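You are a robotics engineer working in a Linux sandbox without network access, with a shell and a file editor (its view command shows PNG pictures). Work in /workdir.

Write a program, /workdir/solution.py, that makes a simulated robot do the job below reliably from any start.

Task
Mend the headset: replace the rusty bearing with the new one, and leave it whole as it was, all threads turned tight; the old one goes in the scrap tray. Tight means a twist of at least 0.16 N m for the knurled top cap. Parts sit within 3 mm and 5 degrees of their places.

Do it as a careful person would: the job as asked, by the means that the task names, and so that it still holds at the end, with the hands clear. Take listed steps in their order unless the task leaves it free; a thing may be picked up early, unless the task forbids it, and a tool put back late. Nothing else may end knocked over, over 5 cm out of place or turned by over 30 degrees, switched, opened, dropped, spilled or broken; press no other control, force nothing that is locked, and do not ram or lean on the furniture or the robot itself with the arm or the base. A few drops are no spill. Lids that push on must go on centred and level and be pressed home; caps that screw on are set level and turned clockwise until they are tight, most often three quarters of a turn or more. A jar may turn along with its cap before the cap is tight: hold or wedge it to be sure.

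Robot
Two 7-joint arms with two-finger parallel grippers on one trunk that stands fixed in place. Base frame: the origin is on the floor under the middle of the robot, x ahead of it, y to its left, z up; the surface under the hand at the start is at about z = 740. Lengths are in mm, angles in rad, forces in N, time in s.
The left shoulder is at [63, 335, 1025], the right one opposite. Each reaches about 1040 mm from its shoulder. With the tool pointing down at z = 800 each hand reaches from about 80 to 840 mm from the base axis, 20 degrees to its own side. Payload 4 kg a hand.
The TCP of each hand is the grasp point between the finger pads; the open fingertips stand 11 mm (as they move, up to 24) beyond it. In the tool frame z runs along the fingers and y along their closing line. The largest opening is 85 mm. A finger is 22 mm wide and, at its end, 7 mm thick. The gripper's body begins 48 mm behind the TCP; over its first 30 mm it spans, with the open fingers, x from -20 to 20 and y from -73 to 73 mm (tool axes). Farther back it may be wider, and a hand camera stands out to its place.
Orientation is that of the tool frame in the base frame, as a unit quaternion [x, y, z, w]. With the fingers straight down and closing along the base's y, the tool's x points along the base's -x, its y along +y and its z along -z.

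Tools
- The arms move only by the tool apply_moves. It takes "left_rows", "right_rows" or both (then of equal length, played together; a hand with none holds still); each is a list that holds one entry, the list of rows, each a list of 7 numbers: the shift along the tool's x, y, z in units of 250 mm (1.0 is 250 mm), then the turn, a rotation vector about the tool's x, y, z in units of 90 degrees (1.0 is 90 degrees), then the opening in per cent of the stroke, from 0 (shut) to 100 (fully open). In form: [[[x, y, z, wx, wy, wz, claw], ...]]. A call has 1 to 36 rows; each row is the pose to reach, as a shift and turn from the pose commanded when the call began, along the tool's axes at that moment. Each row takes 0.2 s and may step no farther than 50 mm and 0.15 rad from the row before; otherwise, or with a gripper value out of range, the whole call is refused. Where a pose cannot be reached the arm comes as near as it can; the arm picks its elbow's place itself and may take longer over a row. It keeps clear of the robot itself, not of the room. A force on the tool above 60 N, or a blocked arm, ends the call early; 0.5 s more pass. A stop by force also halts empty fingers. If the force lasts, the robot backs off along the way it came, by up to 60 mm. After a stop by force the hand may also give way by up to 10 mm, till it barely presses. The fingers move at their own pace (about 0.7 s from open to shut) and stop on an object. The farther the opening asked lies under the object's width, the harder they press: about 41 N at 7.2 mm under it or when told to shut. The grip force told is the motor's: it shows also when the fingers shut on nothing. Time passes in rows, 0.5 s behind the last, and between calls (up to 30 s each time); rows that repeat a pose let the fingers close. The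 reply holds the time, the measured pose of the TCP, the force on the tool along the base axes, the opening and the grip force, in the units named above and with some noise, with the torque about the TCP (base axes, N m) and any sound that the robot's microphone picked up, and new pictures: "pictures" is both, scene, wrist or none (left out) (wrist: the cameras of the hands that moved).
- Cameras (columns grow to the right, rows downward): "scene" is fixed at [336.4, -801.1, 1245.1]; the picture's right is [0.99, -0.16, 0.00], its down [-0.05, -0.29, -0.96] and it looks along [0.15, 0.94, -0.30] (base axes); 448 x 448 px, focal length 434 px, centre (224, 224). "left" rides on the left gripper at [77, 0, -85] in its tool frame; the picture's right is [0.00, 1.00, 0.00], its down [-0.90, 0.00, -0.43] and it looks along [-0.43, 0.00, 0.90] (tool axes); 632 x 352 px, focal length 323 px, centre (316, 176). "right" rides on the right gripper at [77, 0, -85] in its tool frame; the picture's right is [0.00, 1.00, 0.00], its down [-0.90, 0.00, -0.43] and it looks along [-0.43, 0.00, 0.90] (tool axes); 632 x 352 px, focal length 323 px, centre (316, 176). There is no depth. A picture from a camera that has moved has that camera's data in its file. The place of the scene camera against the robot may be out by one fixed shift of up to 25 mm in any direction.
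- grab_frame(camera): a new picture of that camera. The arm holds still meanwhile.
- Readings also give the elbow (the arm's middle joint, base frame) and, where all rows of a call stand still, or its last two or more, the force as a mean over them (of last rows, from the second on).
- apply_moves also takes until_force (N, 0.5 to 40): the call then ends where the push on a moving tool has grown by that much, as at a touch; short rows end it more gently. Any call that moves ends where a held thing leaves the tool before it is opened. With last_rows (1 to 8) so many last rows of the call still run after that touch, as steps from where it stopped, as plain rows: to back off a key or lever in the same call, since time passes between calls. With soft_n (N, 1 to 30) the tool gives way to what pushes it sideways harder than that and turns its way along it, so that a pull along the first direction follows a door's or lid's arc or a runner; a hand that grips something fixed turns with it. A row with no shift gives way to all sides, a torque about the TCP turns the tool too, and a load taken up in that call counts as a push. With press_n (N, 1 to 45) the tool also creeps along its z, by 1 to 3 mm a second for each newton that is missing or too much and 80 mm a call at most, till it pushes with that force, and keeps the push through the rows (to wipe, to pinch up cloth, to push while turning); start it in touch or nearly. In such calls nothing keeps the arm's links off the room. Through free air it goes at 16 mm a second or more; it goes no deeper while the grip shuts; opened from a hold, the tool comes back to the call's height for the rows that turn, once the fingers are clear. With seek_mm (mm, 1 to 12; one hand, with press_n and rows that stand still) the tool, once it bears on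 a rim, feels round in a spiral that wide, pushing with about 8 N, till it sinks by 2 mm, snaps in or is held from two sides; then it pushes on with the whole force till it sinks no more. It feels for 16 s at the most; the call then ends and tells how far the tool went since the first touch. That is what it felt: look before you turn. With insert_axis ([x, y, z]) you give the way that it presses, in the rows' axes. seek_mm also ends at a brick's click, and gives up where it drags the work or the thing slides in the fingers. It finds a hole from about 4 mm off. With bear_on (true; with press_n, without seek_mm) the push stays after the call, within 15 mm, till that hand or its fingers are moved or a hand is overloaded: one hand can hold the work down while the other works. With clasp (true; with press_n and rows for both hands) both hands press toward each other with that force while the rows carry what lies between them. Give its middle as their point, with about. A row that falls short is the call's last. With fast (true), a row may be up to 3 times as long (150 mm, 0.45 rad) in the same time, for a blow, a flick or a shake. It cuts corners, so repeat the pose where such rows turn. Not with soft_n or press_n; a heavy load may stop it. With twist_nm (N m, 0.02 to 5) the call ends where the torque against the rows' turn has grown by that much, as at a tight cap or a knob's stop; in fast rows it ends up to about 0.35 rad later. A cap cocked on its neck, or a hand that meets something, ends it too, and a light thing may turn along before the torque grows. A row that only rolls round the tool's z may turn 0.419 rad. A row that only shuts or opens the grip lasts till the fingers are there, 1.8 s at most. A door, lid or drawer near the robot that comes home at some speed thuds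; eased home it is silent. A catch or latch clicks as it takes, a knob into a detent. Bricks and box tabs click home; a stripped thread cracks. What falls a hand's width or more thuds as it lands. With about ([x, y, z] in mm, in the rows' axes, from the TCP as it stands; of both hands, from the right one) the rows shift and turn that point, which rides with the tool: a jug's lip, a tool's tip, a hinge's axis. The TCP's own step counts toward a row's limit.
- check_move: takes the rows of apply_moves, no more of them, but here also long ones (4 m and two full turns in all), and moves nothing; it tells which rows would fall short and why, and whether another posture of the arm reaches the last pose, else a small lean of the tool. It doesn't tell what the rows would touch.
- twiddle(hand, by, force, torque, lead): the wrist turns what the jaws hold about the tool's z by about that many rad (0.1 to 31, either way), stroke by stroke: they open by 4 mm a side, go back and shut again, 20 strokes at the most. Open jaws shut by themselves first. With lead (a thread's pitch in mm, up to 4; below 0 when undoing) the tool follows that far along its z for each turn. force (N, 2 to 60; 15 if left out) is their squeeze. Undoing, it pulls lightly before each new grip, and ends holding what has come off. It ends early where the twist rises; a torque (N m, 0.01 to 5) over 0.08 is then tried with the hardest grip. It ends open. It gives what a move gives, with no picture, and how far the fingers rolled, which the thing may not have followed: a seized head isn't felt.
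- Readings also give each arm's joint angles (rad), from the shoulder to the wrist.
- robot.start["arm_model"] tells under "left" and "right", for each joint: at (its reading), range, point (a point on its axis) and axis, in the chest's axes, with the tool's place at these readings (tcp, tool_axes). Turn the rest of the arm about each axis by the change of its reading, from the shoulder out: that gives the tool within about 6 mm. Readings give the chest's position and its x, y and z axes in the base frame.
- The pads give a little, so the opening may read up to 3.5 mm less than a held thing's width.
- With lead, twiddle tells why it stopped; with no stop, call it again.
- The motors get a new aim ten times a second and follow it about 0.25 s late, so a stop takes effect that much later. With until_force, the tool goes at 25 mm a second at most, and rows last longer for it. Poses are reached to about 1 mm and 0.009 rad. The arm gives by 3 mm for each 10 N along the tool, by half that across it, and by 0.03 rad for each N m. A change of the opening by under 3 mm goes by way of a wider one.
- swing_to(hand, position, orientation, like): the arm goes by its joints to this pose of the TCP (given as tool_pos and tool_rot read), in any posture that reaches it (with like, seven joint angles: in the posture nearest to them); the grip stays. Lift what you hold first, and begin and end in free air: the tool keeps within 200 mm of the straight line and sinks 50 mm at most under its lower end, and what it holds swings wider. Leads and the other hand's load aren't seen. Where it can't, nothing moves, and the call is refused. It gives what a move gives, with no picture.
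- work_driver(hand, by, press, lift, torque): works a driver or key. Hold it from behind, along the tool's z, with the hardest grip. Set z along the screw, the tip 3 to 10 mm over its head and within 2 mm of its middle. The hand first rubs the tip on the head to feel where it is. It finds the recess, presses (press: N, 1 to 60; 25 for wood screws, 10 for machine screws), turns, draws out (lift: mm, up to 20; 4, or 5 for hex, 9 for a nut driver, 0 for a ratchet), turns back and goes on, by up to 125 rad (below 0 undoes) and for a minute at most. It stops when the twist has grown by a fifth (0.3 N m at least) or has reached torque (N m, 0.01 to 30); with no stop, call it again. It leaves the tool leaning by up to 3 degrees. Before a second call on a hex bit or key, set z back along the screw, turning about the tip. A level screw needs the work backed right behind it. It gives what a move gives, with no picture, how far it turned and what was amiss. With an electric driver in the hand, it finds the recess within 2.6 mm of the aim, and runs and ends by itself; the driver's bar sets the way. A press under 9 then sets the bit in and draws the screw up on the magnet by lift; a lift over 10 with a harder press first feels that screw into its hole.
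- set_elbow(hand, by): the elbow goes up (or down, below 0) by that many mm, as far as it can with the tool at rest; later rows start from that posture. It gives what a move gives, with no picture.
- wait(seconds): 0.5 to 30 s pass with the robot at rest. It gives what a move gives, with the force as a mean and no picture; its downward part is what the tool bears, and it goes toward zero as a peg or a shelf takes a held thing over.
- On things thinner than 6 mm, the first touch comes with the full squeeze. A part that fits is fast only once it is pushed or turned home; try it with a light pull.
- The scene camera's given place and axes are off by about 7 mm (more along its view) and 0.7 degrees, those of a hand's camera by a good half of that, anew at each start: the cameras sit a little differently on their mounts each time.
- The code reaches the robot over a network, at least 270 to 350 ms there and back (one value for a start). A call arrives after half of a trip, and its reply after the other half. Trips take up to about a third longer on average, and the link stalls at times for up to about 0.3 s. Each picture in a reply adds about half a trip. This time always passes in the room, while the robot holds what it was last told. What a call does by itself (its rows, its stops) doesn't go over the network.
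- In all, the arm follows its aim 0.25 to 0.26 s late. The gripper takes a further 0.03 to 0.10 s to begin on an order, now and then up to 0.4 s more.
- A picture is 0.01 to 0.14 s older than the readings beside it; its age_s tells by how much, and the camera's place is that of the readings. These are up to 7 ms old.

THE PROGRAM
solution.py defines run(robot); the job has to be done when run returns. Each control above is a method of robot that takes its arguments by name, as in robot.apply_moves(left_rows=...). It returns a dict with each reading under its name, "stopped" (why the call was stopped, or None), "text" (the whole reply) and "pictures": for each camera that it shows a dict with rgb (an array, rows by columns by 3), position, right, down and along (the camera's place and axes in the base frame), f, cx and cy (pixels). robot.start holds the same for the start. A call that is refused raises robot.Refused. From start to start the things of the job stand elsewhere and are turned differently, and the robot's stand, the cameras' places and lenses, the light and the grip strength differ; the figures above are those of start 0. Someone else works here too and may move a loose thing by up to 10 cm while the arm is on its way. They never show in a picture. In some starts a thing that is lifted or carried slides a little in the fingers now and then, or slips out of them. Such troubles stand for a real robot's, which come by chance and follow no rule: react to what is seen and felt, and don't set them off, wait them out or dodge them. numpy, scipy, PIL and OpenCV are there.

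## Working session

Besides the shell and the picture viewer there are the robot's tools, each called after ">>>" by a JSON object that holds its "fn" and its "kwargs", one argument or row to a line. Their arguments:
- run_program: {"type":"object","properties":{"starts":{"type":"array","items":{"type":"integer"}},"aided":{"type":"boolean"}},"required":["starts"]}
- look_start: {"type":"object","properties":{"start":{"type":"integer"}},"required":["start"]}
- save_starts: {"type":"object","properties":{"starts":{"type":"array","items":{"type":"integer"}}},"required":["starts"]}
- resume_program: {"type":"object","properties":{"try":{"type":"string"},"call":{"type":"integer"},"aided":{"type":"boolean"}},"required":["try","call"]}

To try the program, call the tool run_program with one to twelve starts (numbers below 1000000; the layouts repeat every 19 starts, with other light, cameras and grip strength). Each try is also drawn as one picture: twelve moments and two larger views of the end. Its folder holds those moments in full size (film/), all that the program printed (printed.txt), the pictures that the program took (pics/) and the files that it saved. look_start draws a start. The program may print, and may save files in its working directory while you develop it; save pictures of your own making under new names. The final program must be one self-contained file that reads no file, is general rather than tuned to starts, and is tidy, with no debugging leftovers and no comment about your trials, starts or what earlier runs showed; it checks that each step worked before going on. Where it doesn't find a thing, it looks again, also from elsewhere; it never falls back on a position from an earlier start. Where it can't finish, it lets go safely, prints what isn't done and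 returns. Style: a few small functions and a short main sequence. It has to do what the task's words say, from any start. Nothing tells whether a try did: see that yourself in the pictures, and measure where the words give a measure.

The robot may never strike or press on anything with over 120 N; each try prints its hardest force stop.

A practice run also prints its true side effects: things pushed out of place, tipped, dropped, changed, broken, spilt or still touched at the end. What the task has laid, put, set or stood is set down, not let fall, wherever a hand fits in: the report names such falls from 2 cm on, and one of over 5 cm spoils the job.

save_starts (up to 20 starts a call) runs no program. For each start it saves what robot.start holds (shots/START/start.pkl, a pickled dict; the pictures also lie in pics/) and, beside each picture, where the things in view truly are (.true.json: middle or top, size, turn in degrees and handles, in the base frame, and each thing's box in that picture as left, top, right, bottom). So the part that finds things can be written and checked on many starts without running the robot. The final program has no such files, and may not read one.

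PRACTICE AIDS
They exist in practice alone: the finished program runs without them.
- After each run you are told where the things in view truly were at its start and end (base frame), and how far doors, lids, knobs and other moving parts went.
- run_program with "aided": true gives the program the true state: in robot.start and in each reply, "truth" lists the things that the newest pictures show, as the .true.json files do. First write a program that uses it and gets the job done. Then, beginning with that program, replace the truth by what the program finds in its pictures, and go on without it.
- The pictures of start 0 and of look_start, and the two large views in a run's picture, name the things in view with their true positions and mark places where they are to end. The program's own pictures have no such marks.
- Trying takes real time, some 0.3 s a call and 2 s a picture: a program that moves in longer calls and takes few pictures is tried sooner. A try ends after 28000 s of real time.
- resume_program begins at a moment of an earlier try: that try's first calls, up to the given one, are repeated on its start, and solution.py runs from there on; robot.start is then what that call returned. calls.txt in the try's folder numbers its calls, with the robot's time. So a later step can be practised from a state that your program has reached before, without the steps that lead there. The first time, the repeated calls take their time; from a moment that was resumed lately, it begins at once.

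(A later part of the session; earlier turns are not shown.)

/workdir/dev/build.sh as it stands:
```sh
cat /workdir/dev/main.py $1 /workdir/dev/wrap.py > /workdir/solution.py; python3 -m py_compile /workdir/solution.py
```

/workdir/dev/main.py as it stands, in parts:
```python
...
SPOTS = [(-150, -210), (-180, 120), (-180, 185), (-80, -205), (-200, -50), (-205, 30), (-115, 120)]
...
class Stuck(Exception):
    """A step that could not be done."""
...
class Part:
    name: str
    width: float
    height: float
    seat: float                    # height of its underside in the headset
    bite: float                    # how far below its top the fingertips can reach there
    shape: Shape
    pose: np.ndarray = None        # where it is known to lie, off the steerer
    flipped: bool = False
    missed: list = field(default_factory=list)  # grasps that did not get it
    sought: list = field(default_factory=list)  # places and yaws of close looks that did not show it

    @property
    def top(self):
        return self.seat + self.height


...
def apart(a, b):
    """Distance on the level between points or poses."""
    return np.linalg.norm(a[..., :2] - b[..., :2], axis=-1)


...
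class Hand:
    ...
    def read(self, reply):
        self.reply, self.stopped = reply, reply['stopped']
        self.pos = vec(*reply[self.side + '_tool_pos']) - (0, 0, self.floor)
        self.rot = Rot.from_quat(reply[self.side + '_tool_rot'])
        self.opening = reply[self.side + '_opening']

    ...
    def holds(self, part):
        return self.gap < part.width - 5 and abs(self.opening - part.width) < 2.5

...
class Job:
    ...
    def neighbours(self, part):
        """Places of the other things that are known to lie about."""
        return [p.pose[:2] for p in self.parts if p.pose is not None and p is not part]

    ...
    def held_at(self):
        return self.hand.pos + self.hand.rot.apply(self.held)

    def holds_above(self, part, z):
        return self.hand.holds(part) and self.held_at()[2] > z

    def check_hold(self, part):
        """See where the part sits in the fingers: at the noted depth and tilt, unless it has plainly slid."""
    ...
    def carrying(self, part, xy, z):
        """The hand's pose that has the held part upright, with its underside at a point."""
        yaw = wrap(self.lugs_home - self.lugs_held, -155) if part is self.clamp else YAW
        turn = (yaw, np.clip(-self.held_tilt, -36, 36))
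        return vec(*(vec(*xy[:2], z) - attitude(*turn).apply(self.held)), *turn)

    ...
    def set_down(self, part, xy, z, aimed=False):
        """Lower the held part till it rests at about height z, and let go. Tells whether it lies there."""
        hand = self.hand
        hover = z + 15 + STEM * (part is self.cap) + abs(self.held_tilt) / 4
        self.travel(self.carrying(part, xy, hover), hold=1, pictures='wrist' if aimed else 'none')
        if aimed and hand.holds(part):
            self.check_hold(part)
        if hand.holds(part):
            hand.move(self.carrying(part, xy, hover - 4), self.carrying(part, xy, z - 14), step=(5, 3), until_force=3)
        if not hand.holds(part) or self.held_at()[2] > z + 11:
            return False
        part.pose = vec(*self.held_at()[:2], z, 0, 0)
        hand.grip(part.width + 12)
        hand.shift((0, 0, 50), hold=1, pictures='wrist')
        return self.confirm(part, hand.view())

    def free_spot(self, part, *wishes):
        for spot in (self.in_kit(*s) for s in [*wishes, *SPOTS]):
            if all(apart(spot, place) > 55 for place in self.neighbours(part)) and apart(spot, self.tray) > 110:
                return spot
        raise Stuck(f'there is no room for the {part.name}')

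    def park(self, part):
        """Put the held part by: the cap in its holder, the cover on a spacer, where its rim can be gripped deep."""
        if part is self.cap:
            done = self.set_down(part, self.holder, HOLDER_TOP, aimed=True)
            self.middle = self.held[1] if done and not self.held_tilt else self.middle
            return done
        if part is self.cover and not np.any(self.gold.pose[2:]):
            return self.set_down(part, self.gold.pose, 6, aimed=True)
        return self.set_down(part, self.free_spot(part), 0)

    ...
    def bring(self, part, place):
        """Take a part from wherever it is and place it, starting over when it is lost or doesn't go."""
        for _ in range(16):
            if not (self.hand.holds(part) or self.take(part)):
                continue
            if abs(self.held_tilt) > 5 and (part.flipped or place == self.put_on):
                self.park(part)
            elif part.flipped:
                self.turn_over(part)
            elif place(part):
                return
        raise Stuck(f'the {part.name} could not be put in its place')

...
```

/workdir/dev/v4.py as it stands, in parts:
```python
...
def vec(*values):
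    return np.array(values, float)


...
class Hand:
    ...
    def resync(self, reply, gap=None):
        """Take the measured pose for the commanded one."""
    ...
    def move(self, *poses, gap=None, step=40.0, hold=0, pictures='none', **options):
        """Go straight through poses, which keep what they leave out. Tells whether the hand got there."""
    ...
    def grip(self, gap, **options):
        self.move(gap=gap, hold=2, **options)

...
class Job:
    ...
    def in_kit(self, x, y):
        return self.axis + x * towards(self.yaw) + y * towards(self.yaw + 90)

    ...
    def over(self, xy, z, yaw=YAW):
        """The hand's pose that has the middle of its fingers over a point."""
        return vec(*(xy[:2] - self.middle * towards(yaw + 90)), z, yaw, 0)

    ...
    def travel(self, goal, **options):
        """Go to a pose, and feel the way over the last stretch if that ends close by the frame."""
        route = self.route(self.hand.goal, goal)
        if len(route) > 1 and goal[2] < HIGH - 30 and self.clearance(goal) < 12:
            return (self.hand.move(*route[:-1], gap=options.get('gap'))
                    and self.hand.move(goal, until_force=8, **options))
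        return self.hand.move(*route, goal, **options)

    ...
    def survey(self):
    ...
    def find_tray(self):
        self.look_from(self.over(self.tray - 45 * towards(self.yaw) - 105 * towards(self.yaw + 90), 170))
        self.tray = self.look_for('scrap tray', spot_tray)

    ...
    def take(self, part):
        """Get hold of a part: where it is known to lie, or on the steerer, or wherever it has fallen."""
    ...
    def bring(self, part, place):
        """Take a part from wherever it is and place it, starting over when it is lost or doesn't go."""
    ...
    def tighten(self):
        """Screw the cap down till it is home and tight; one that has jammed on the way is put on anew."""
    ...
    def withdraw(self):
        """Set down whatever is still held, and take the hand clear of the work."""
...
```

View /workdir/runs/028_start35/film.png

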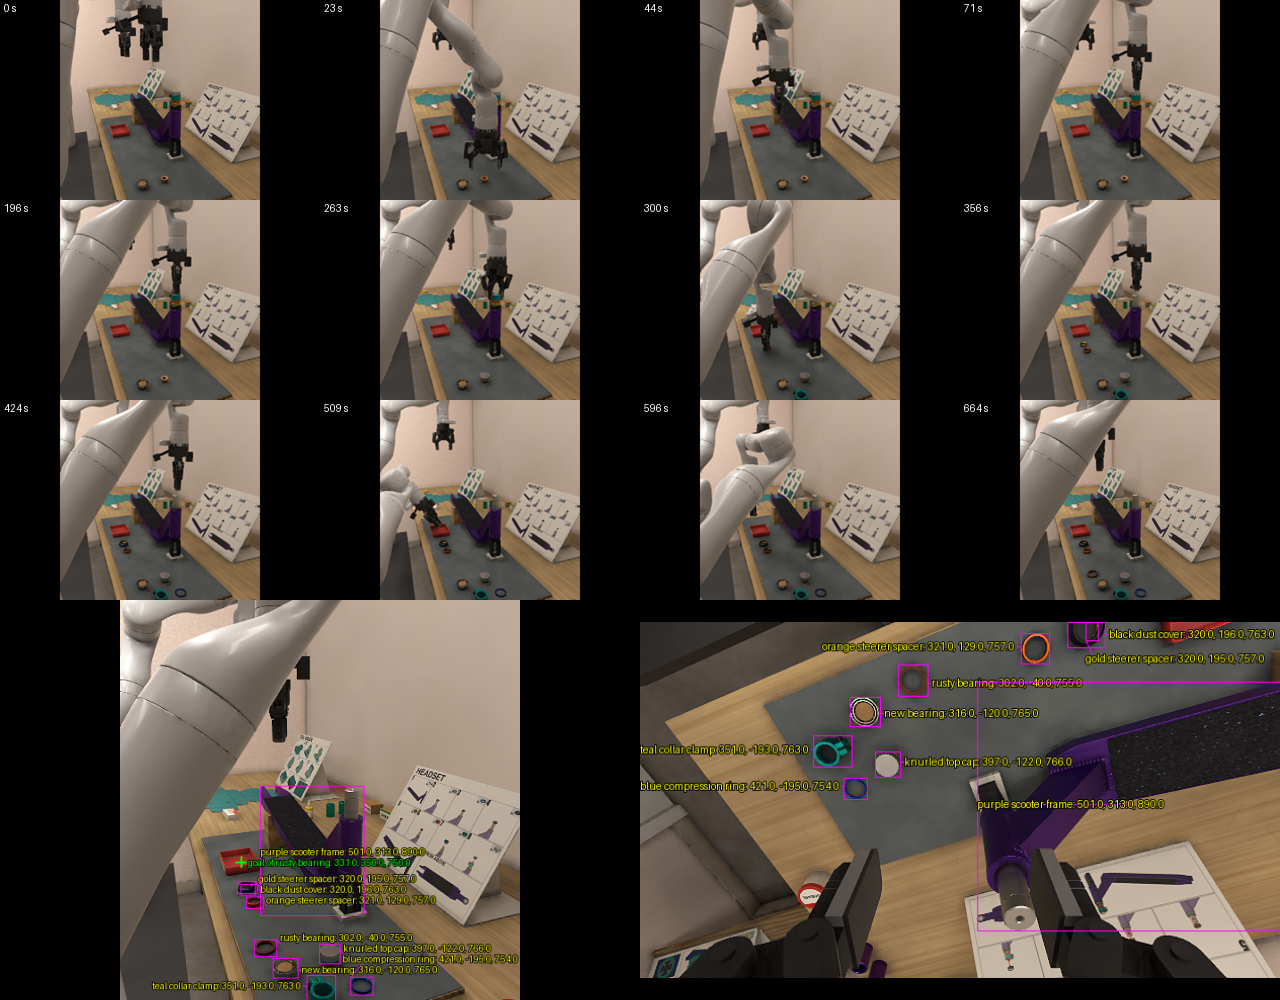

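```bash
cd /workdir; python3 - <<'E'
p='dev/main.py'; s=open(p).read()
def rep(a,b):
    global s
    assert s.count(a)==1,(s.count(a),a)
    s=s.replace(a,b)
rep('''        """The hand's pose that has the held part upright, with its underside at a point."""''',
    '''        """The hand's pose that has the held part as upright as it can, with its underside at a point."""''')
rep("turn = (yaw, np.clip(-self.held_tilt, -36, 36))","turn = (yaw, np.clip(-self.held_tilt, *(-28, 36) if part is self.cap else (-20, 20)))")
rep("self.held_at()[2] > z + 11:","self.held_at()[2] > z + 11 + abs(self.held_tilt) / 6:")
rep("(part.flipped or place == self.put_on)","(part.flipped or place != self.park)")
rep("if part is self.cover and not np.any(self.gold.pose[2:]):","if part is self.cover and abs(self.held_tilt) < 20 and not np.any(self.gold.pose[2:]):")
open(p,'w').write(s)
E
sh dev/build.sh; ls runs/021_start5; grep -n -B8 -A3 "left the tool" runs/021_start5/trace.txt runs/021_start0/trace.txt runs/021_start3/trace.txt runs/024_start0/trace.txt | cut -d/ -f2- | cut -c1-170
```

```text
calls.txt
film
film.png
log.pkl
pics
printed.txt
solution.py
trace.txt
021_start5/trace.txt-244-  > straddle(rusty bearing,219.40)
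021_start5/trace.txt-245-   #99 t403.9    [652.0, -138.5, 249.1] [-19.6, -0.2] F 0.8  op 53.7   
021_start5/trace.txt-246-   #100 t405.0    [652.1, -140.0, 249.9] [-20.1, 0.5] F 0.8  op 53.7   
021_start5/trace.txt-247-   #101 t406.2   until_f=8 [652.0, -139.7, 241.8] [-20.1, 0.4] F 0.7  op 53.7   
021_start5/trace.txt-248-  #102 t407.7    [652.3, -139.6, 242.3] [-20.1, -0.2] F 1.3  op 40.2   
021_start5/trace.txt-249-  #103 t412.0   until_f=20 [651.4, -140.2, 324.7] [-20.0, -0.1] F 0.8  op 40.2   
021_start5/trace.txt-250- < take_off = True
021_start5/trace.txt-251- > scrap(rusty bearing)
021_start5/trace.txt:252:  #104 t414.5    [522.2, -140.7, 235.4] [-20.3, 0.3] F 2.2  op 29.5 row 8 : the held thing left the tool; the commanded pose is now the measured 
021_start5/trace.txt-253-  > look_for(scrap tray,spot_tray)
021_start5/trace.txt-254-   #105 t417.2    [449.7, -58.7, 431.6] [-0.1, -0.1] F 0.7  op 29.5   PIC31
021_start5/trace.txt-255-  < look_for = [483.0, 200.6]
--
021_start0/trace.txt-245-  > straddle(rusty bearing,219.40)
021_start0/trace.txt-246-   #99 t410.3    [601.5, -89.0, 249.2] [-20.0, -0.1] F 0.2  op 54.4   
021_start0/trace.txt-247-   #100 t411.4    [600.3, -89.1, 249.1] [-20.0, -0.1] F 1.2  op 54.4   
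021_start0/trace.txt-248-   #101 t412.7   until_f=8 [601.3, -89.2, 241.8] [-20.0, -0.1] F 0.5  op 54.4   
021_start0/trace.txt-249-  #102 t415.0    [601.3, -89.2, 241.6] [-20.0, 0.5] F 0.5  op 40.1   
021_start0/trace.txt-250-  #103 t419.4   until_f=20 [601.3, -88.8, 324.9] [-20.0, 0.0] F 0.8  op 40.1   
021_start0/trace.txt-251- < take_off = True
021_start0/trace.txt-252- > scrap(rusty bearing)
021_start0/trace.txt:253:  #104 t423.6    [459.4, 178.8, 190.3] [-19.8, 0.2] F 1.5  op 30.2 row 17 : the held thing left the tool; the commanded pose is now the measured 
021_start0/trace.txt-254-  > look_for(scrap tray,spot_tray)
021_start0/trace.txt-255-  < look_for = [427.2, 254.3]
021_start0/trace.txt-256-  > set_down(rusty bearing,[427.2, 254.3],4)
--
021_start3/trace.txt-475-  > feel_top(gold spacer)
021_start3/trace.txt-476-   #192 t638.5    [650.9, -89.6, 323.6] [-20.1, 0.2] F 0.6  op 33.3   PIC56
021_start3/trace.txt-477-   > follow_kit(view)
021_start3/trace.txt-478-   < follow_kit = False
021_start3/trace.txt-479-   #193 t643.1   until_f=5 [650.6, -89.1, 266.8] [-19.6, -0.1] F 0.9  op 34.9 row 17 : the force on the tool changed by as much as was asked; the
021_start3/trace.txt-480-  < feel_top = 243.83
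021_start3/trace.txt-481- < put_on = False
021_start3/trace.txt-482- > feel_top(gold spacer)
021_start3/trace.txt:483:  #194 t644.5    [651.6, -91.0, 303.1] [-20.1, 0.0] F 1.5  op 33.2 row 2 : the held thing left the tool; the commanded pose is now the measured o
021_start3/trace.txt-484-  > follow_kit(view)
021_start3/trace.txt-485-  < follow_kit = False
021_start3/trace.txt-486-  #195 t648.1   until_f=5 [650.9, -90.3, 268.9] [-20.1, 0.0] F 1.8  op 33.2 row 11 : the force on the tool changed by as much as was asked; the c
--
024_start0/trace.txt-170- < feel_top = 229.08
024_start0/trace.txt-171- > take_off(compression ring,229.08)
024_start0/trace.txt-172-  > straddle(compression ring,224.40)
024_start0/trace.txt-173-   #87 t382.9    [601.6, -88.8, 254.4] [-20.0, 0.1] F 0.1  op 49.6   
024_start0/trace.txt-174-   #88 t384.1    [601.7, -88.9, 254.3] [-20.0, 0.2] F 0.7  op 49.6   
024_start0/trace.txt-175-   #89 t385.5   until_f=8 [601.2, -88.4, 248.0] [-20.0, 0.2] F 0.9  op 49.6   
024_start0/trace.txt-176-   #90 t386.8    [601.0, -88.8, 247.2] [-20.0, 0.2] F 1.1  op 49.6   
024_start0/trace.txt-177-  #91 t388.3    [601.2, -89.1, 247.6] [-20.0, 0.1] F 1.6  op 36.0   
024_start0/trace.txt:178:  #92 t392.1   until_f=20 [602.6, -90.2, 315.3] [-20.1, -0.5] F 0.9  op 25.2 row 15 : the held thing left the tool  
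024_start0/trace.txt-179-  #93 t393.6    [602.1, -90.3, 314.0] [-20.1, -0.5] F 0.6  op 49.4   
024_start0/trace.txt-180-  #94 t394.7    [602.3, -89.8, 320.4] [-20.1, -0.4] F 0.7  op 49.4   
024_start0/trace.txt-181- < take_off = False
```

>>> {"fn": "run_program", "kwargs": {
  "starts": [35]
}}

```text
start 35: the program ran to its end; ended at 945 s after 287 calls; force stops 0; side effects: none; picture: runs/029_start35/film.png
truly, at the start (base frame, mm): new bearing middle [316.0, -120.0, 765.0], turned -90.0 degrees; black dust cover middle [501.0, 11.0, 982.0], turned -90.0 degrees; gold steerer spacer middle [501.0, 11.0, 993.0], turned -90.0 degrees; orange steerer spacer middle [501.0, 11.0, 1003.0], turned -90.0 degrees; teal collar clamp middle [501.0, 17.0, 1019.0], turned -90.0 degrees; knurled top cap middle [501.0, 11.0, 1031.0], turned -90.0 degrees; rusty bearing middle [501.0, 11.0, 972.0], turned -90.0 degrees; scrap tray top [331.0, 350.0, 756.0], turned 90.0 degrees; purple scooter frame middle [501.0, 313.0, 890.0], turned -90.0 degrees; scrap tray middle [331.0, 350.0, 764.0], turned -90.0 degrees; headset kit board middle [416.0, 180.0, 800.0], turned -90.0 degrees
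truly, at the end (base frame, mm): new bearing middle [501.0, 10.0, 972.0], turned -88.0 degrees; black dust cover middle [501.0, 11.0, 982.0], turned -84.0 degrees; gold steerer spacer middle [501.0, 11.0, 993.0], turned -88.0 degrees; orange steerer spacer middle [501.0, 11.0, 1003.0], turned -88.0 degrees; teal collar clamp middle [501.0, 17.0, 1019.0], turned -91.0 degrees; knurled top cap middle [501.0, 10.0, 1031.0], turned -87.0 degrees; rusty bearing middle [327.0, 332.0, 759.0], turned -108.0 degrees; scrap tray top [331.0, 349.0, 756.0], turned 90.0 degrees; purple scooter frame middle [501.0, 313.0, 890.0], turned -90.0 degrees
t 944.6 retries: examine(new bearing)=True scrap(rusty bearing)@432 examine(rusty bearing)=True put_on(dust cover)@599
```

```bash
cd /workdir; awk '/take_off\(rusty/{c++} c>=1' runs/029_start35/trace.txt | cut -c1-170 | sed -n 7,62p; grep -n -B22 -A24 "< put_on = False" runs/029_start35/trace.txt | cut -c1-150
```

```text
  #105 t421.5    [501.0, 10.1, 242.3] [-19.8, 0.0] F 1.3  op 40.5   
  #106 t425.6   until_f=20 [501.8, 10.2, 319.2] [-19.8, 0.0] F 1.1  op 40.5   
 < take_off = True
 > scrap(rusty bearing)
  > set_down(rusty bearing,[325.7, 332.9],4)
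   #107 t429.2    [350.2, 58.4, 69.4] [-20.0, -0.1] F 2.3  op 30.4 row 14 : the held thing left the tool  
  < set_down = False
  > find_tray()
   #108 t431.6    [289.6, 243.9, 168.5] [-20.3, -0.2] F 0.4  op 30.4   PIC30
   > look_for(scrap tray,spot_tray)
   < look_for = [333.1, 351.7]
 < scrap = False
 > feel_top(rusty bearing)
  #109 t436.0    [502.4, 11.7, 320.1] [-20.0, 0.2] F 0.5  op 32.5   PIC31
  #110 t441.9   until_f=5 [502.1, 9.4, 242.3] [-20.0, 0.1] F 0.6  op 32.7 row 23 : TOUCH  
 < feel_top = 219.38
 #111 t443.3    [501.0, 8.6, 242.1] [-19.9, 0.2] F 0.5  op 54.8   
 #112 t445.0    [501.7, 9.2, 320.3] [-20.0, 0.1] F 1.3  op 54.8   
 > pick_up(rusty bearing)
  > locate(rusty bearing)
   #113 t447.5    [350.5, 10.7, 240.0] [-20.0, -0.2] F 0.6  op 85.5   PIC32
   < guess = [350.6, 29.0, 0.0, 0.0, 0.0]
   > examine(rusty bearing,[350.6, 29.0, 0.0, 0.0, 0.0])
    #114 t450.0    [331.9, -17.8, 101.3] [-20.0, -0.2] F 0.2  op 85.5   PIC33
    #115 t451.8    [367.5, 75.0, 99.5] [-20.0, -0.3] F 1.0  op 85.5   PIC34
    < triangulate((view,view),brown,where) = ([351.3, 28.8, 0.0, 0.0, 0.0],0.53)
   < examine = True
     pose [351.3, 28.8, 0.0, 0.0, 0.0] flipped False TRUE None
  #116 t460.6    [351.5, 29.3, 70.1] [-19.9, 0.2] F 0.9  op 54.3   
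  #117 t463.4   until_f=8 [352.3, 29.8, 21.1] [-19.9, 0.3] F 1.2  op 54.3   
  #118 t464.8    [352.8, 29.7, 22.0] [-20.0, -0.2] F 0.7  op 54.3   
  #119 t466.0    [351.4, 29.2, 22.7] [-20.0, -0.3] F 0.8  op 54.3   
  #120 t467.2    [350.7, 29.3, 22.6] [-19.9, 0.2] F 0.7  op 54.3   
  #121 t468.4    [350.9, 29.1, 21.6] [-19.9, 0.2] F 0.9  op 54.3   
  #122 t469.9    [351.3, 28.6, 22.5] [-19.9, 0.2] F 3.4  op 40.4   
  #123 t471.3    [351.1, 28.9, 72.1] [-20.0, -0.4] F 1.4  op 40.4   
 < pick_up = True
 > scrap(rusty bearing)
  > set_down(rusty bearing,[325.8, 333.1],4)
   #124 t474.6    [325.8, 333.7, 41.5] [-19.9, -0.1] F 1.2  op 40.4   
   #125 t476.9   until_f=3 [326.8, 333.3, 26.4] [-20.0, -0.1] F 1.3  op 40.4 row 7 : TOUCH  
   #126 t478.5    [326.8, 333.3, 26.4] [-19.9, -0.1] F 0.3  op 52.5   
   #127 t479.9    [327.4, 333.4, 76.5] [-20.0, -0.1] F 0.8  op 52.5   PIC35
   < confirm = True
     pose [326.5, 331.0, 4.0, 0.0, 0.0] flipped False TRUE None
  < set_down = True
  > find_tray()
   #128 t482.3    [288.5, 244.2, 170.5] [-20.0, -0.1] F 0.6  op 52.5   PIC36
   > look_for(scrap tray,spot_tray)
   < look_for = [332.5, 349.8]
 < scrap = True
> bring(new bearing,put_on)
 > pick_up(new bearing)
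  > locate(new bearing)
   #129 t485.6    [316.5, -119.8, 76.4] [-20.4, 0.3] F 0.6  op 54.6   PIC37
   < confirm = True
318-  #159 t567.4    [320.4, 194.0, 70.9] [-19.8, 0.1] F 1.1  op 58.5   
319-  #160 t570.3   until_f=8 [319.2, 194.4, 22.2] [-19.8, 0.1] F 0.9  op 58.5   
320-  #161 t571.6    [319.5, 194.4, 21.8] [-19.8, 0.1] F 0.7  op 58.5   
321-  #162 t572.8    [320.4, 193.9, 22.1] [-20.3, 0.1] F 1.2  op 58.5   
322-  #163 t574.2    [320.4, 194.0, 22.3] [-20.3, 0.1] F 0.6  op 45.3   
323-  #164 t575.7    [320.1, 193.5, 72.4] [-19.8, 0.2] F 1.7  op 45.3   
324- < pick_up = True
325- > put_on(dust cover)
326-  #165 t580.0    [502.1, 6.8, 320.0] [-20.2, -0.2] F 1.2  op 45.3   PIC44
327-    held [-1.1, -0.9, 16.6] tilt 0.00
328-  > enter(dust cover,276)
329-   #166 t587.4   until_f=4 [498.6, 11.4, 286.4] [-20.2, -0.2] F 0.6  op 45.3 row 13 : TOUCH  
330-  < enter = True
331-  #167 t589.0   until_f=9 [499.5, 10.6, 284.2] [-20.1, -0.5] F 1.5  op 45.3 row 4 : TOUCH  
332-  #168 t590.5   until_f=9 [499.0, 10.7, 284.6] [-20.1, -0.2] F 1.1  op 45.3 row 3 : TOUCH  
333-  #169 t592.0   until_f=9 [499.9, 10.6, 283.7] [-20.0, -0.5] F 2.2  op 45.3 row 3 : TOUCH  
334-  #170 t593.5    [498.8, 11.3, 284.2] [-20.1, 0.1] F 0.6  op 58.3   
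335-  #171 t594.7    [500.2, 10.1, 319.7] [-19.6, -0.4] F 0.4  op 58.3   
336-  > feel_top(dust cover)
337-   #172 t595.9    [501.3, 9.8, 321.4] [-20.0, 0.1] F 1.0  op 32.5   PIC45
338-   #173 t598.6   until_f=5 [501.7, 10.4, 302.2] [-20.1, 0.1] F 1.3  op 32.5 row 7 : TOUCH  
339-  < feel_top = 279.28
340: < put_on = False
341- > feel_top(dust cover)
342-  #174 t599.9    [500.2, 8.1, 321.9] [-19.6, -0.4] F 1.0  op 32.5   PIC46
343-  #175 t602.8   until_f=5 [501.8, 9.9, 301.8] [-20.1, 0.1] F 0.8  op 32.5 row 8 : TOUCH  
344- < feel_top = 278.88
345- > take_off(dust cover,278.88)
346-  > straddle(dust cover,262.88)
347-   #176 t604.2    [501.6, 10.2, 302.8] [-20.1, 0.1] F 1.7  op 58.5   
348-   #177 t605.3    [501.6, 10.0, 304.0] [-20.0, 0.1] F 1.3  op 58.5   
349-   #178 t606.9   until_f=8 [500.4, 9.3, 284.6] [-20.1, 0.1] F 0.7  op 58.5   
350-  #179 t608.3    [500.6, 10.4, 285.0] [-20.0, 0.1] F 3.8  op 45.1   
351-  #180 t610.8   until_f=20 [501.3, 9.8, 321.3] [-20.1, 0.1] F 0.6  op 45.1   
352- < take_off = True
353- > put_on(dust cover)
354-  #181 t612.1    [500.0, 10.3, 320.3] [-20.0, 0.1] F 0.5  op 45.1   PIC47
355-    held [-0.9, -1.0, 17.8] tilt -17.12
356-  > enter(dust cover,276)
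357-   #182 t619.2   until_f=4 [504.9, 9.0, 283.8] [-19.6, 17.0] F 2.5  op 45.1   
358-  < enter = True
359-  #183 t622.4   until_f=9 [505.0, 9.1, 243.0] [-20.2, 17.0] F 6.8  op 45.1   
360-  #184 t623.8    [506.2, 8.5, 236.9] [-20.1, 17.0] F 0.4  op 58.6   
361-  #185 t625.7    [504.0, 8.4, 317.7] [-20.1, 17.0] F 0.8  op 58.6   
362-  > feel_top(dust cover)
363-   #186 t627.3    [501.5, 9.9, 321.4] [-19.8, 0.1] F 0.7  op 32.2   PIC48
364-   #187 t632.3   until_f=5 [500.9, 10.4, 259.2] [-19.8, 0.1] F 0.9  op 32.2 row 18 : TOUCH  
```

```bash
cd /workdir; grep -n "mount\|  pose " runs/028_start35/trace.txt | cut -c1-160 | head -20; sed -n 1,3p runs/028_start35/calls.txt | cut -c1-200; sed -n 120,128p runs/028_start35/calls.txt | cut -c1-200; grep -n "set_down(top cap" runs/028_start35/trace.txt; cat runs/021_start5/printed.txt | head -20 | cut -c1-300
```

```text
23: mount [1.6, -2.4, -5.2, -0.1, 0.1, 0.0] floor 751.9850063468444 axis [500.8, 6.5] yaw 0.53 lugs 90.00
32:    pose [315.9, -120.9, 10.0, 0.0, 0.0] flipped False TRUE None
36: mount [1.6, -2.4, -5.2, -0.1, 0.1, 0.0] floor 751.9850063468444 axis [501.1, 9.7] yaw -0.04 lugs 91.19
64:     pose [396.4, -122.9, 14.0, 0.0, 0.0] flipped False TRUE None
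87:     pose [351.3, -201.1, 0.0, 0.0, 0.0] flipped False TRUE None
112:     pose [321.8, 128.0, 0.0, 0.0, 0.0] flipped False TRUE None
136:     pose [320.2, 193.8, 0.0, 0.0, 0.0] flipped False TRUE None
161:     pose [320.3, 195.0, 6.0, 0.0, 0.0] flipped False TRUE None
199:     pose [421.4, -195.4, 0.0, 0.0, 0.0] flipped False TRUE None
244:     pose [298.4, -138.4, 12.5, 25.9, -24.2] flipped False TRUE None
467:    pose [302.4, -41.4, 0.0, 0.0, 0.0] flipped False TRUE None
1 3.7 s apply_moves
2 8.6 s apply_moves
3 10.0 s apply_moves
120 469.2 s apply_moves
121 471.1 s apply_moves
122 483.4 s apply_moves
123 486.2 s apply_moves
124 487.6 s apply_moves
125 489.2 s apply_moves
126 493.4 s apply_moves
127 494.4 s apply_moves
128 495.5 s apply_moves
57:  > set_down(top cap,[396.0, -120.7],14)
Stopped, as the orange spacer is not to be seen. Not done: put on the orange spacer, put on the clamp, put on the top cap, tighten the top cap
t 716.9 retries: examine(new bearing)=True scrap(rusty bearing)@423 examine(rusty bearing)=True put_on(orange spacer)@662
```

```bash
cd /workdir; cat > dev/pf.py <<'E'


def run(robot):
    job = Job(robot); hand = job.hand
    hand.floor = job.helper.floor = 751.985; hand.mount = vec(1.6, -2.4, -5.2, -0.1, 0.1, 0.0)
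    hand.goal = vec(0, 0, 0, -133, 0); hand.resync(robot.start, gap=30); job.helper.resync(robot.start)
    job.axis, job.holder, job.tray = vec(501.1, 9.7), vec(396.0, -120.7), vec(333.0, 352.1)
    job.lugs = job.lugs_home = 91.2
    for p, q in [(job.new, (315.9, -120.9, 10)), (job.cap, (396.4, -122.9, 14)), (job.clamp, (351.3, -201.1, 0)), (job.orange, (321.8, 128, 0)), (job.gold, (320.2, 193.8, 0)), (job.cover, (320.3, 195, 6)), (job.ring, (421.4, -195.4, 0))]:
        p.pose = vec(*q, 0, 0)
    job.held = hand.rot.inv().apply((1.1, 2.6, -17.3)); job.held[1] = 0; job.held_tilt = 35.4
    _META.update(mount=hand.mount, floor=hand.floor, axis=job.axis)
    job.bring(job.rusty, job.scrap)
    for part in [job.new] + job.stack + [job.cap]: job.bring(part, job.put_on)
    job.tighten()
    job.withdraw()
E
sh dev/build.sh dev/pf.py
```

```text
(no output)
```

>>> {"fn": "resume_program", "kwargs": {
  "try": "028_start35",
  "call": 125
}}

```text
start 35: the program ran to its end; ended at 591 s after 16 calls; force stops 0; side effects: none; picture: runs/030_start35/film.png
truly, at the start (base frame, mm): new bearing middle [316.0, -120.0, 765.0], turned -90.0 degrees; black dust cover middle [501.0, 11.0, 982.0], turned -90.0 degrees; gold steerer spacer middle [501.0, 11.0, 993.0], turned -90.0 degrees; orange steerer spacer middle [501.0, 11.0, 1003.0], turned -90.0 degrees; teal collar clamp middle [501.0, 17.0, 1019.0], turned -90.0 degrees; knurled top cap middle [501.0, 11.0, 1031.0], turned -90.0 degrees; rusty bearing middle [501.0, 11.0, 972.0], turned -90.0 degrees; scrap tray top [331.0, 350.0, 756.0], turned 90.0 degrees; purple scooter frame middle [501.0, 313.0, 890.0], turned -90.0 degrees; scrap tray middle [331.0, 350.0, 764.0], turned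 -90.0 degrees; headset kit board middle [416.0, 180.0, 800.0], turned -90.0 degrees
truly, at the end (base frame, mm): new bearing middle [279.0, -119.0, 765.0], turned -92.0 degrees; blue compression ring middle [468.0, 4.0, 991.0], turned -56.0 degrees; black dust cover middle [296.0, 193.0, 763.0], turned -83.0 degrees; gold steerer spacer middle [297.0, 192.0, 757.0], turned -91.0 degrees; orange steerer spacer middle [294.0, 125.0, 757.0], turned -92.0 degrees; teal collar clamp middle [309.0, -197.0, 763.0], turned -92.0 degrees; knurled top cap middle [358.0, -126.0, 766.0], turned -99.0 degrees; rusty bearing middle [468.0, 3.0, 985.0], turned -90.0 degrees; scrap tray top [315.0, 349.0, 756.0], turned 88.0 degrees; purple scooter frame middle [482.0, 303.0, 894.0], turned -93.0 degrees; headset kit board middle [392.0, 176.0, 800.0], turned -92.0 degrees; scrap tray middle [315.0, 349.0, 764.0], turned -92.0 degrees
in run
    try: _run(spy)
         ~~~~^^^^^
  File "solution.py", line 993, in run
    job.bring(job.rusty, job.scrap)
    ~~~~~~~~~^^^^^^^^^^^^^^^^^^^^^^
  File "solution.py", line 1045, in g
    try: r = f(*a, **k)
             ~^^^^^^^^^
  File "solution.py", line 919, in bring
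    if not (self.hand.holds(part) or self.take(part)):
                                     ~~~~~~~~~^^^^^^
  File "solution.py", line 914, in take
    return self.pick_up(part)
           ~~~~~~~~~~~~^^^^^^
  File "solution.py", line 1045, in g
    try: r = f(*a, **k)
             ~^^^^^^^^^
  File "solution.py", line 764, in pick_up
    self.locate(part)
    ~~~~~~~~~~~^^^^^^
  File "solution.py", line 1045, in g
    try: r = f(*a, **k)
             ~^^^^^^^^^
  File "solution.py", line 614, in locate
    raise Stuck(f'the {part.name} is not to be seen')
<run_path>.Stuck: the rusty bearing is not to be seen

t 590.9 retries:
```

```bash
cd /workdir; cat > dev/pf.py <<'E'


def run(robot):
    job = Job(robot); hand = job.hand
    job.survey()
    for part in [job.cap] + job.stack[::-1]: job.bring(part, job.park)
    job.find_tray()
    for _ in range(3):
        if job.take(job.rusty): break
    job.travel(job.over(job.in_kit(-145, 20), 170)); hand.grip(60); hand.move(hold=5)
    job.bring(job.rusty, job.scrap)
    for part in [job.new] + job.stack + [job.cap]: job.bring(part, job.put_on)
    job.tighten()
    job.withdraw()
E
sh dev/build.sh dev/pf.py
```

```text
(no output)
```

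>>> {"fn": "run_program", "kwargs": {
  "starts": [8],
  "aided": true
}}

```text
start 8: the program ran to its end; ended at 910 s after 275 calls; force stops 0; side effects: none; picture: runs/031_start8/film.png
truly, at the start (base frame, mm): new bearing middle [316.0, -170.0, 765.0], turned -90.0 degrees; black dust cover middle [501.0, -40.0, 982.0], turned -90.0 degrees; gold steerer spacer middle [501.0, -40.0, 993.0], turned -90.0 degrees; orange steerer spacer middle [501.0, -40.0, 1003.0], turned -90.0 degrees; teal collar clamp middle [501.0, -33.0, 1019.0], turned -90.0 degrees; knurled top cap middle [501.0, -40.0, 1031.0], turned -90.0 degrees; rusty bearing middle [501.0, -40.0, 972.0], turned -90.0 degrees; scrap tray top [331.0, 300.0, 756.0], turned 90.0 degrees; purple scooter frame middle [501.0, 263.0, 890.0], turned -90.0 degrees; headset kit board middle [416.0, 130.0, 800.0], turned -90.0 degrees; scrap tray middle [331.0, 300.0, 764.0], turned -90.0 degrees
truly, at the end (base frame, mm): new bearing middle [501.0, -40.0, 972.0], turned -85.0 degrees; black dust cover middle [501.0, -40.0, 982.0], turned -89.0 degrees; gold steerer spacer middle [501.0, -40.0, 993.0], turned -89.0 degrees; orange steerer spacer middle [500.0, -40.0, 1003.0], turned -87.0 degrees; teal collar clamp middle [501.0, -33.0, 1019.0], turned -90.0 degrees; knurled top cap middle [501.0, -40.0, 1031.0], turned -92.0 degrees; rusty bearing middle [326.0, 284.0, 759.0], turned -82.0 degrees; scrap tray top [331.0, 300.0, 756.0], turned 90.0 degrees; purple scooter frame middle [501.0, 263.0, 890.0], turned -90.0 degrees
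t 909.8 retries: examine(new bearing)=True park(clamp)@268 park(clamp)@271 park(clamp)@273 park(clamp)@276 park(clamp)@279 examine(rusty bearing)=True
```

```bash
cd /workdir; grep -n -A62 "take_off(clamp" runs/031_start8/trace.txt | cut -c1-170 | head -80; sed -n '/#30/,/#33/p' runs/031_start8/trace.txt | head -5 | cut -c1-150
```

```text
72: > take_off(clamp,277.38)
73-  > straddle(clamp,254)
74-   #37 t253.3    [501.1, -40.0, 303.1] [-90.0, 0.0] F 0.9  op 52.3   
75-   #38 t254.4    [501.1, -40.0, 303.0] [-90.0, 0.0] F 1.0  op 52.3   
76-   #39 t256.4   until_f=8 [499.4, -38.8, 275.7] [-89.5, -0.2] F 0.4  op 52.3   
77-   #40 t257.7    [499.7, -40.1, 276.3] [-89.4, 0.0] F 1.0  op 52.3   
78-  #41 t259.2    [500.4, -39.9, 276.6] [-89.5, -0.0] F 2.9  op 37.5   
79-  #42 t261.9   until_f=20 [498.6, -39.7, 320.1] [-90.0, -0.0] F 1.2  op 37.5   
80- < take_off = True
81- > park(clamp)
82-  > set_down(clamp,[350.2, -249.6],0)
83-   #43 t266.7    [348.9, -248.9, 35.5] [-90.0, -0.0] F 1.2  op 37.5   
84-   #44 t267.9   until_f=3 [350.3, -248.5, 35.1] [-90.0, 0.0] F 0.8  op 37.5 row 2 : TOUCH  
85-  < set_down = False
86- < park = False
87- > park(clamp)
88-  > set_down(clamp,[350.2, -249.6],0)
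89-   #45 t269.3    [350.9, -249.6, 36.4] [-90.0, -0.0] F 1.4  op 37.5   
90-   #46 t270.6   until_f=3 [350.5, -250.9, 33.3] [-89.5, 0.0] F 0.5  op 37.5 row 2 : TOUCH  
91-  < set_down = False
92- < park = False
93- > park(clamp)
94-  > set_down(clamp,[350.2, -249.6],0)
95-   #47 t271.9    [349.6, -249.5, 35.9] [-90.0, -0.0] F 1.3  op 37.5   
96-   #48 t273.3   until_f=3 [350.6, -249.8, 32.6] [-89.8, 0.2] F 0.7  op 37.5 row 3 : TOUCH  
97-  < set_down = False
98- < park = False
99- > park(clamp)
100-  > set_down(clamp,[350.2, -249.6],0)
101-   #49 t274.7    [350.4, -250.2, 35.8] [-90.0, 0.0] F 0.9  op 37.5   
102-   #50 t276.2   until_f=3 [350.1, -250.1, 31.9] [-90.0, 0.2] F 1.4  op 37.5 row 3 : TOUCH  
103-  < set_down = False
104- < park = False
105- > park(clamp)
106-  > set_down(clamp,[350.2, -249.6],0)
107-   #51 t277.4    [349.7, -249.5, 36.1] [-89.5, -0.1] F 1.4  op 37.5   
108-   #52 t278.9   until_f=3 [349.7, -249.9, 31.8] [-89.8, -0.2] F 1.1  op 37.5 row 3 : TOUCH  
109-  < set_down = False
110- < park = False
111- > park(clamp)
112-  > set_down(clamp,[350.2, -249.6],0)
113-   #53 t280.2    [350.3, -250.3, 36.0] [-89.8, 0.1] F 1.5  op 37.5   
114-   #54 t281.6   until_f=3 [350.7, -250.3, 31.4] [-89.8, 0.1] F 0.6  op 37.5 row 3 : TOUCH  
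115-   #55 t283.1    [350.7, -250.2, 31.4] [-89.8, -0.2] F 0.7  op 50.4   
116-   #56 t284.6    [350.3, -250.1, 80.3] [-89.8, 0.3] F 1.4  op 50.4   PIC18
117-   < confirm = True
118-     pose [349.7, -249.8, 0.0, 0.0, 0.0] flipped False TRUE [350.0, -243.0] z0..22 yaw -90.0 tilt 0
119-  < set_down = True
120- < park = True
121-> bring(orange spacer,park)
122- > feel_top(orange spacer)
123-  #57 t290.5    [501.0, -39.5, 322.7] [-20.1, 0.2] F 1.1  op 32.7   PIC19
124-  #58 t294.6   until_f=5 [500.9, -39.5, 278.8] [-19.8, 0.2] F 0.9  op 33.3 row 14 : TOUCH  
125- < feel_top = 255.48
126- > take_off(orange spacer,255.48)
127-  > straddle(orange spacer,246.40)
128-   #59 t296.1    [500.8, -39.9, 280.0] [-19.8, 0.2] F 0.5  op 50.1   
129-   #60 t297.1    [499.5, -39.3, 280.5] [-20.3, -0.3] F 0.7  op 50.1   
130-   #61 t298.6   until_f=8 [499.9, -40.4, 268.4] [-20.3, -0.3] F 0.8  op 50.1   
131-   #62 t300.0    [500.1, -40.2, 269.7] [-19.8, 0.1] F 1.6  op 50.1   
132-  #63 t301.5    [500.4, -39.1, 269.8] [-19.8, 0.1] F 0.7  op 36.0   
133-  #64 t304.5   until_f=20 [499.8, -39.4, 319.6] [-20.3, -0.3] F 0.9  op 36.0   
134- < take_off = True
  #30 t231.5   until_f=20 [500.1, -39.7, 320.2] [-330.2, -0.1] F 0.6  op 35.5   
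 < take_off = True
 > park(top cap)
  > set_down(top cap,[395.2, -170.2],14)
   #31 t236.5    [395.8, -169.5, 57.5] [-19.8, 0.3] F 0.6  op 35.5   PIC15
```

```bash
cd /workdir; for d in runs/02[589]_* runs/031_*; do echo -n "$d: "; grep -A4 "> set_down" $d/trace.txt | grep "until_f=3" | sed 's/.*until_f=3 \[[^,]*, [^,]*, \([0-9.]*\)\].*row \([0-9]*\).*/\1(r\2)/' | head -12 | tr '\n' ' ' | cut -c1-160; echo; done; grep -h -B1 -A1 "until_f=8" runs/028_start2[37]/trace.txt | grep TOUCH | cut -c1-120 | head
```

```text
runs/025_start22: 34.7(r10) 22.9(r6) 23.5(r7) 23.6(r7) 23.3(r7) 23.3(r7) 28.9(r7) 

runs/025_start29: 35.3(r10) 22.8(r6) 23.8(r7) 23.9(r8) 22.8(r7) 23.3(r7) 28.6(r7) 

runs/025_start34: 35.3(r10) 23.0(r6) 23.6(r6) 23.7(r7) 23.8(r7) 23.6(r7) 29.5(r7) 25.3(r8) 

runs/028_start23: 34.5(r11) 22.7(r6) 24.5(r8) 23.4(r7) 22.5(r7) 23.3(r7) 29.3(r7) 

runs/028_start27: 36.1(r10) 23.0(r6) 24.3(r7) 23.2(r7) 22.6(r7) 24.0(r7) 28.9(r7) 

runs/028_start35: 41.3(r10) 22.7(r6) 23.8(r7) 23.5(r7) 22.8(r7) 23.2(r7)    #129 t496.5   until_f=3 [317.5, 323.5, 69.5] [-22.6, -34.4] F 1.1  op 40.3       #136 t509.0   until_f

runs/028_start39: 34.6(r11) 22.8(r6) 23.8(r7) 23.2(r7) 25.8(r6) 23.3(r7) 28.9(r6) 

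runs/028_start43: 40.7(r10) 22.8(r6) 23.3(r7) 23.0(r7) 22.5(r7) 23.1(r7) 28.8(r7) 

runs/028_start59: 33.7(r13) 22.9(r6) 23.6(r7) 23.3(r7) 22.3(r7) 23.2(r7) 28.8(r7) 

runs/029_start35: 35.2(r10) 23.0(r6) 23.7(r7) 23.1(r7) 23.2(r7) 23.0(r7) 26.4(r7) 

runs/031_start8: 34.9(r10) 35.1(r2) 33.3(r2) 32.6(r3) 31.9(r3) 31.8(r3) 31.4(r3) 24.1(r7) 23.4(r7) 23.0(r7) 23.2(r7) 26.7(r7) 
```

```bash
cd /workdir; python3 - <<'E'
p='dev/main.py'; s=open(p).read()
def rep(a,b):
    global s
    assert s.count(a)==1,(s.count(a),a)
    s=s.replace(a,b)
rep('''    flipped: bool = False
''','''    flipped: bool = False
    balks: int = 0                 # times that it met something too soon when set down
''')
rep('''        if not hand.holds(part) or self.held_at()[2] > z + 11 + abs(self.held_tilt) / 6:
            return False
''','''        if self.holds_above(part, z + 11 + abs(self.held_tilt) / 6):
            part.balks += 1
            self.check_hold(part)
            return False
        if not hand.holds(part):
            return False
''')
rep('''        for spot in (self.in_kit(*s) for s in [*wishes, *SPOTS]):
            if all(apart(spot, place) > 55 for place in self.neighbours(part)) and apart(spot, self.tray) > 110:
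                return spot
        raise Stuck(f'there is no room for the {part.name}')
''','''        spots = [spot for spot in (self.in_kit(*s) for s in [*wishes, *SPOTS])
                 if all(apart(spot, place) > 55 for place in self.neighbours(part)) and apart(spot, self.tray) > 110]
        if not spots:
            raise Stuck(f'there is no room for the {part.name}')
        return spots[part.balks // 2 % len(spots)]
''')
open(p,'w').write(s)
E
cp dev/main.py dev/v5.py; sh dev/build.sh
```

```text
(no output)
```

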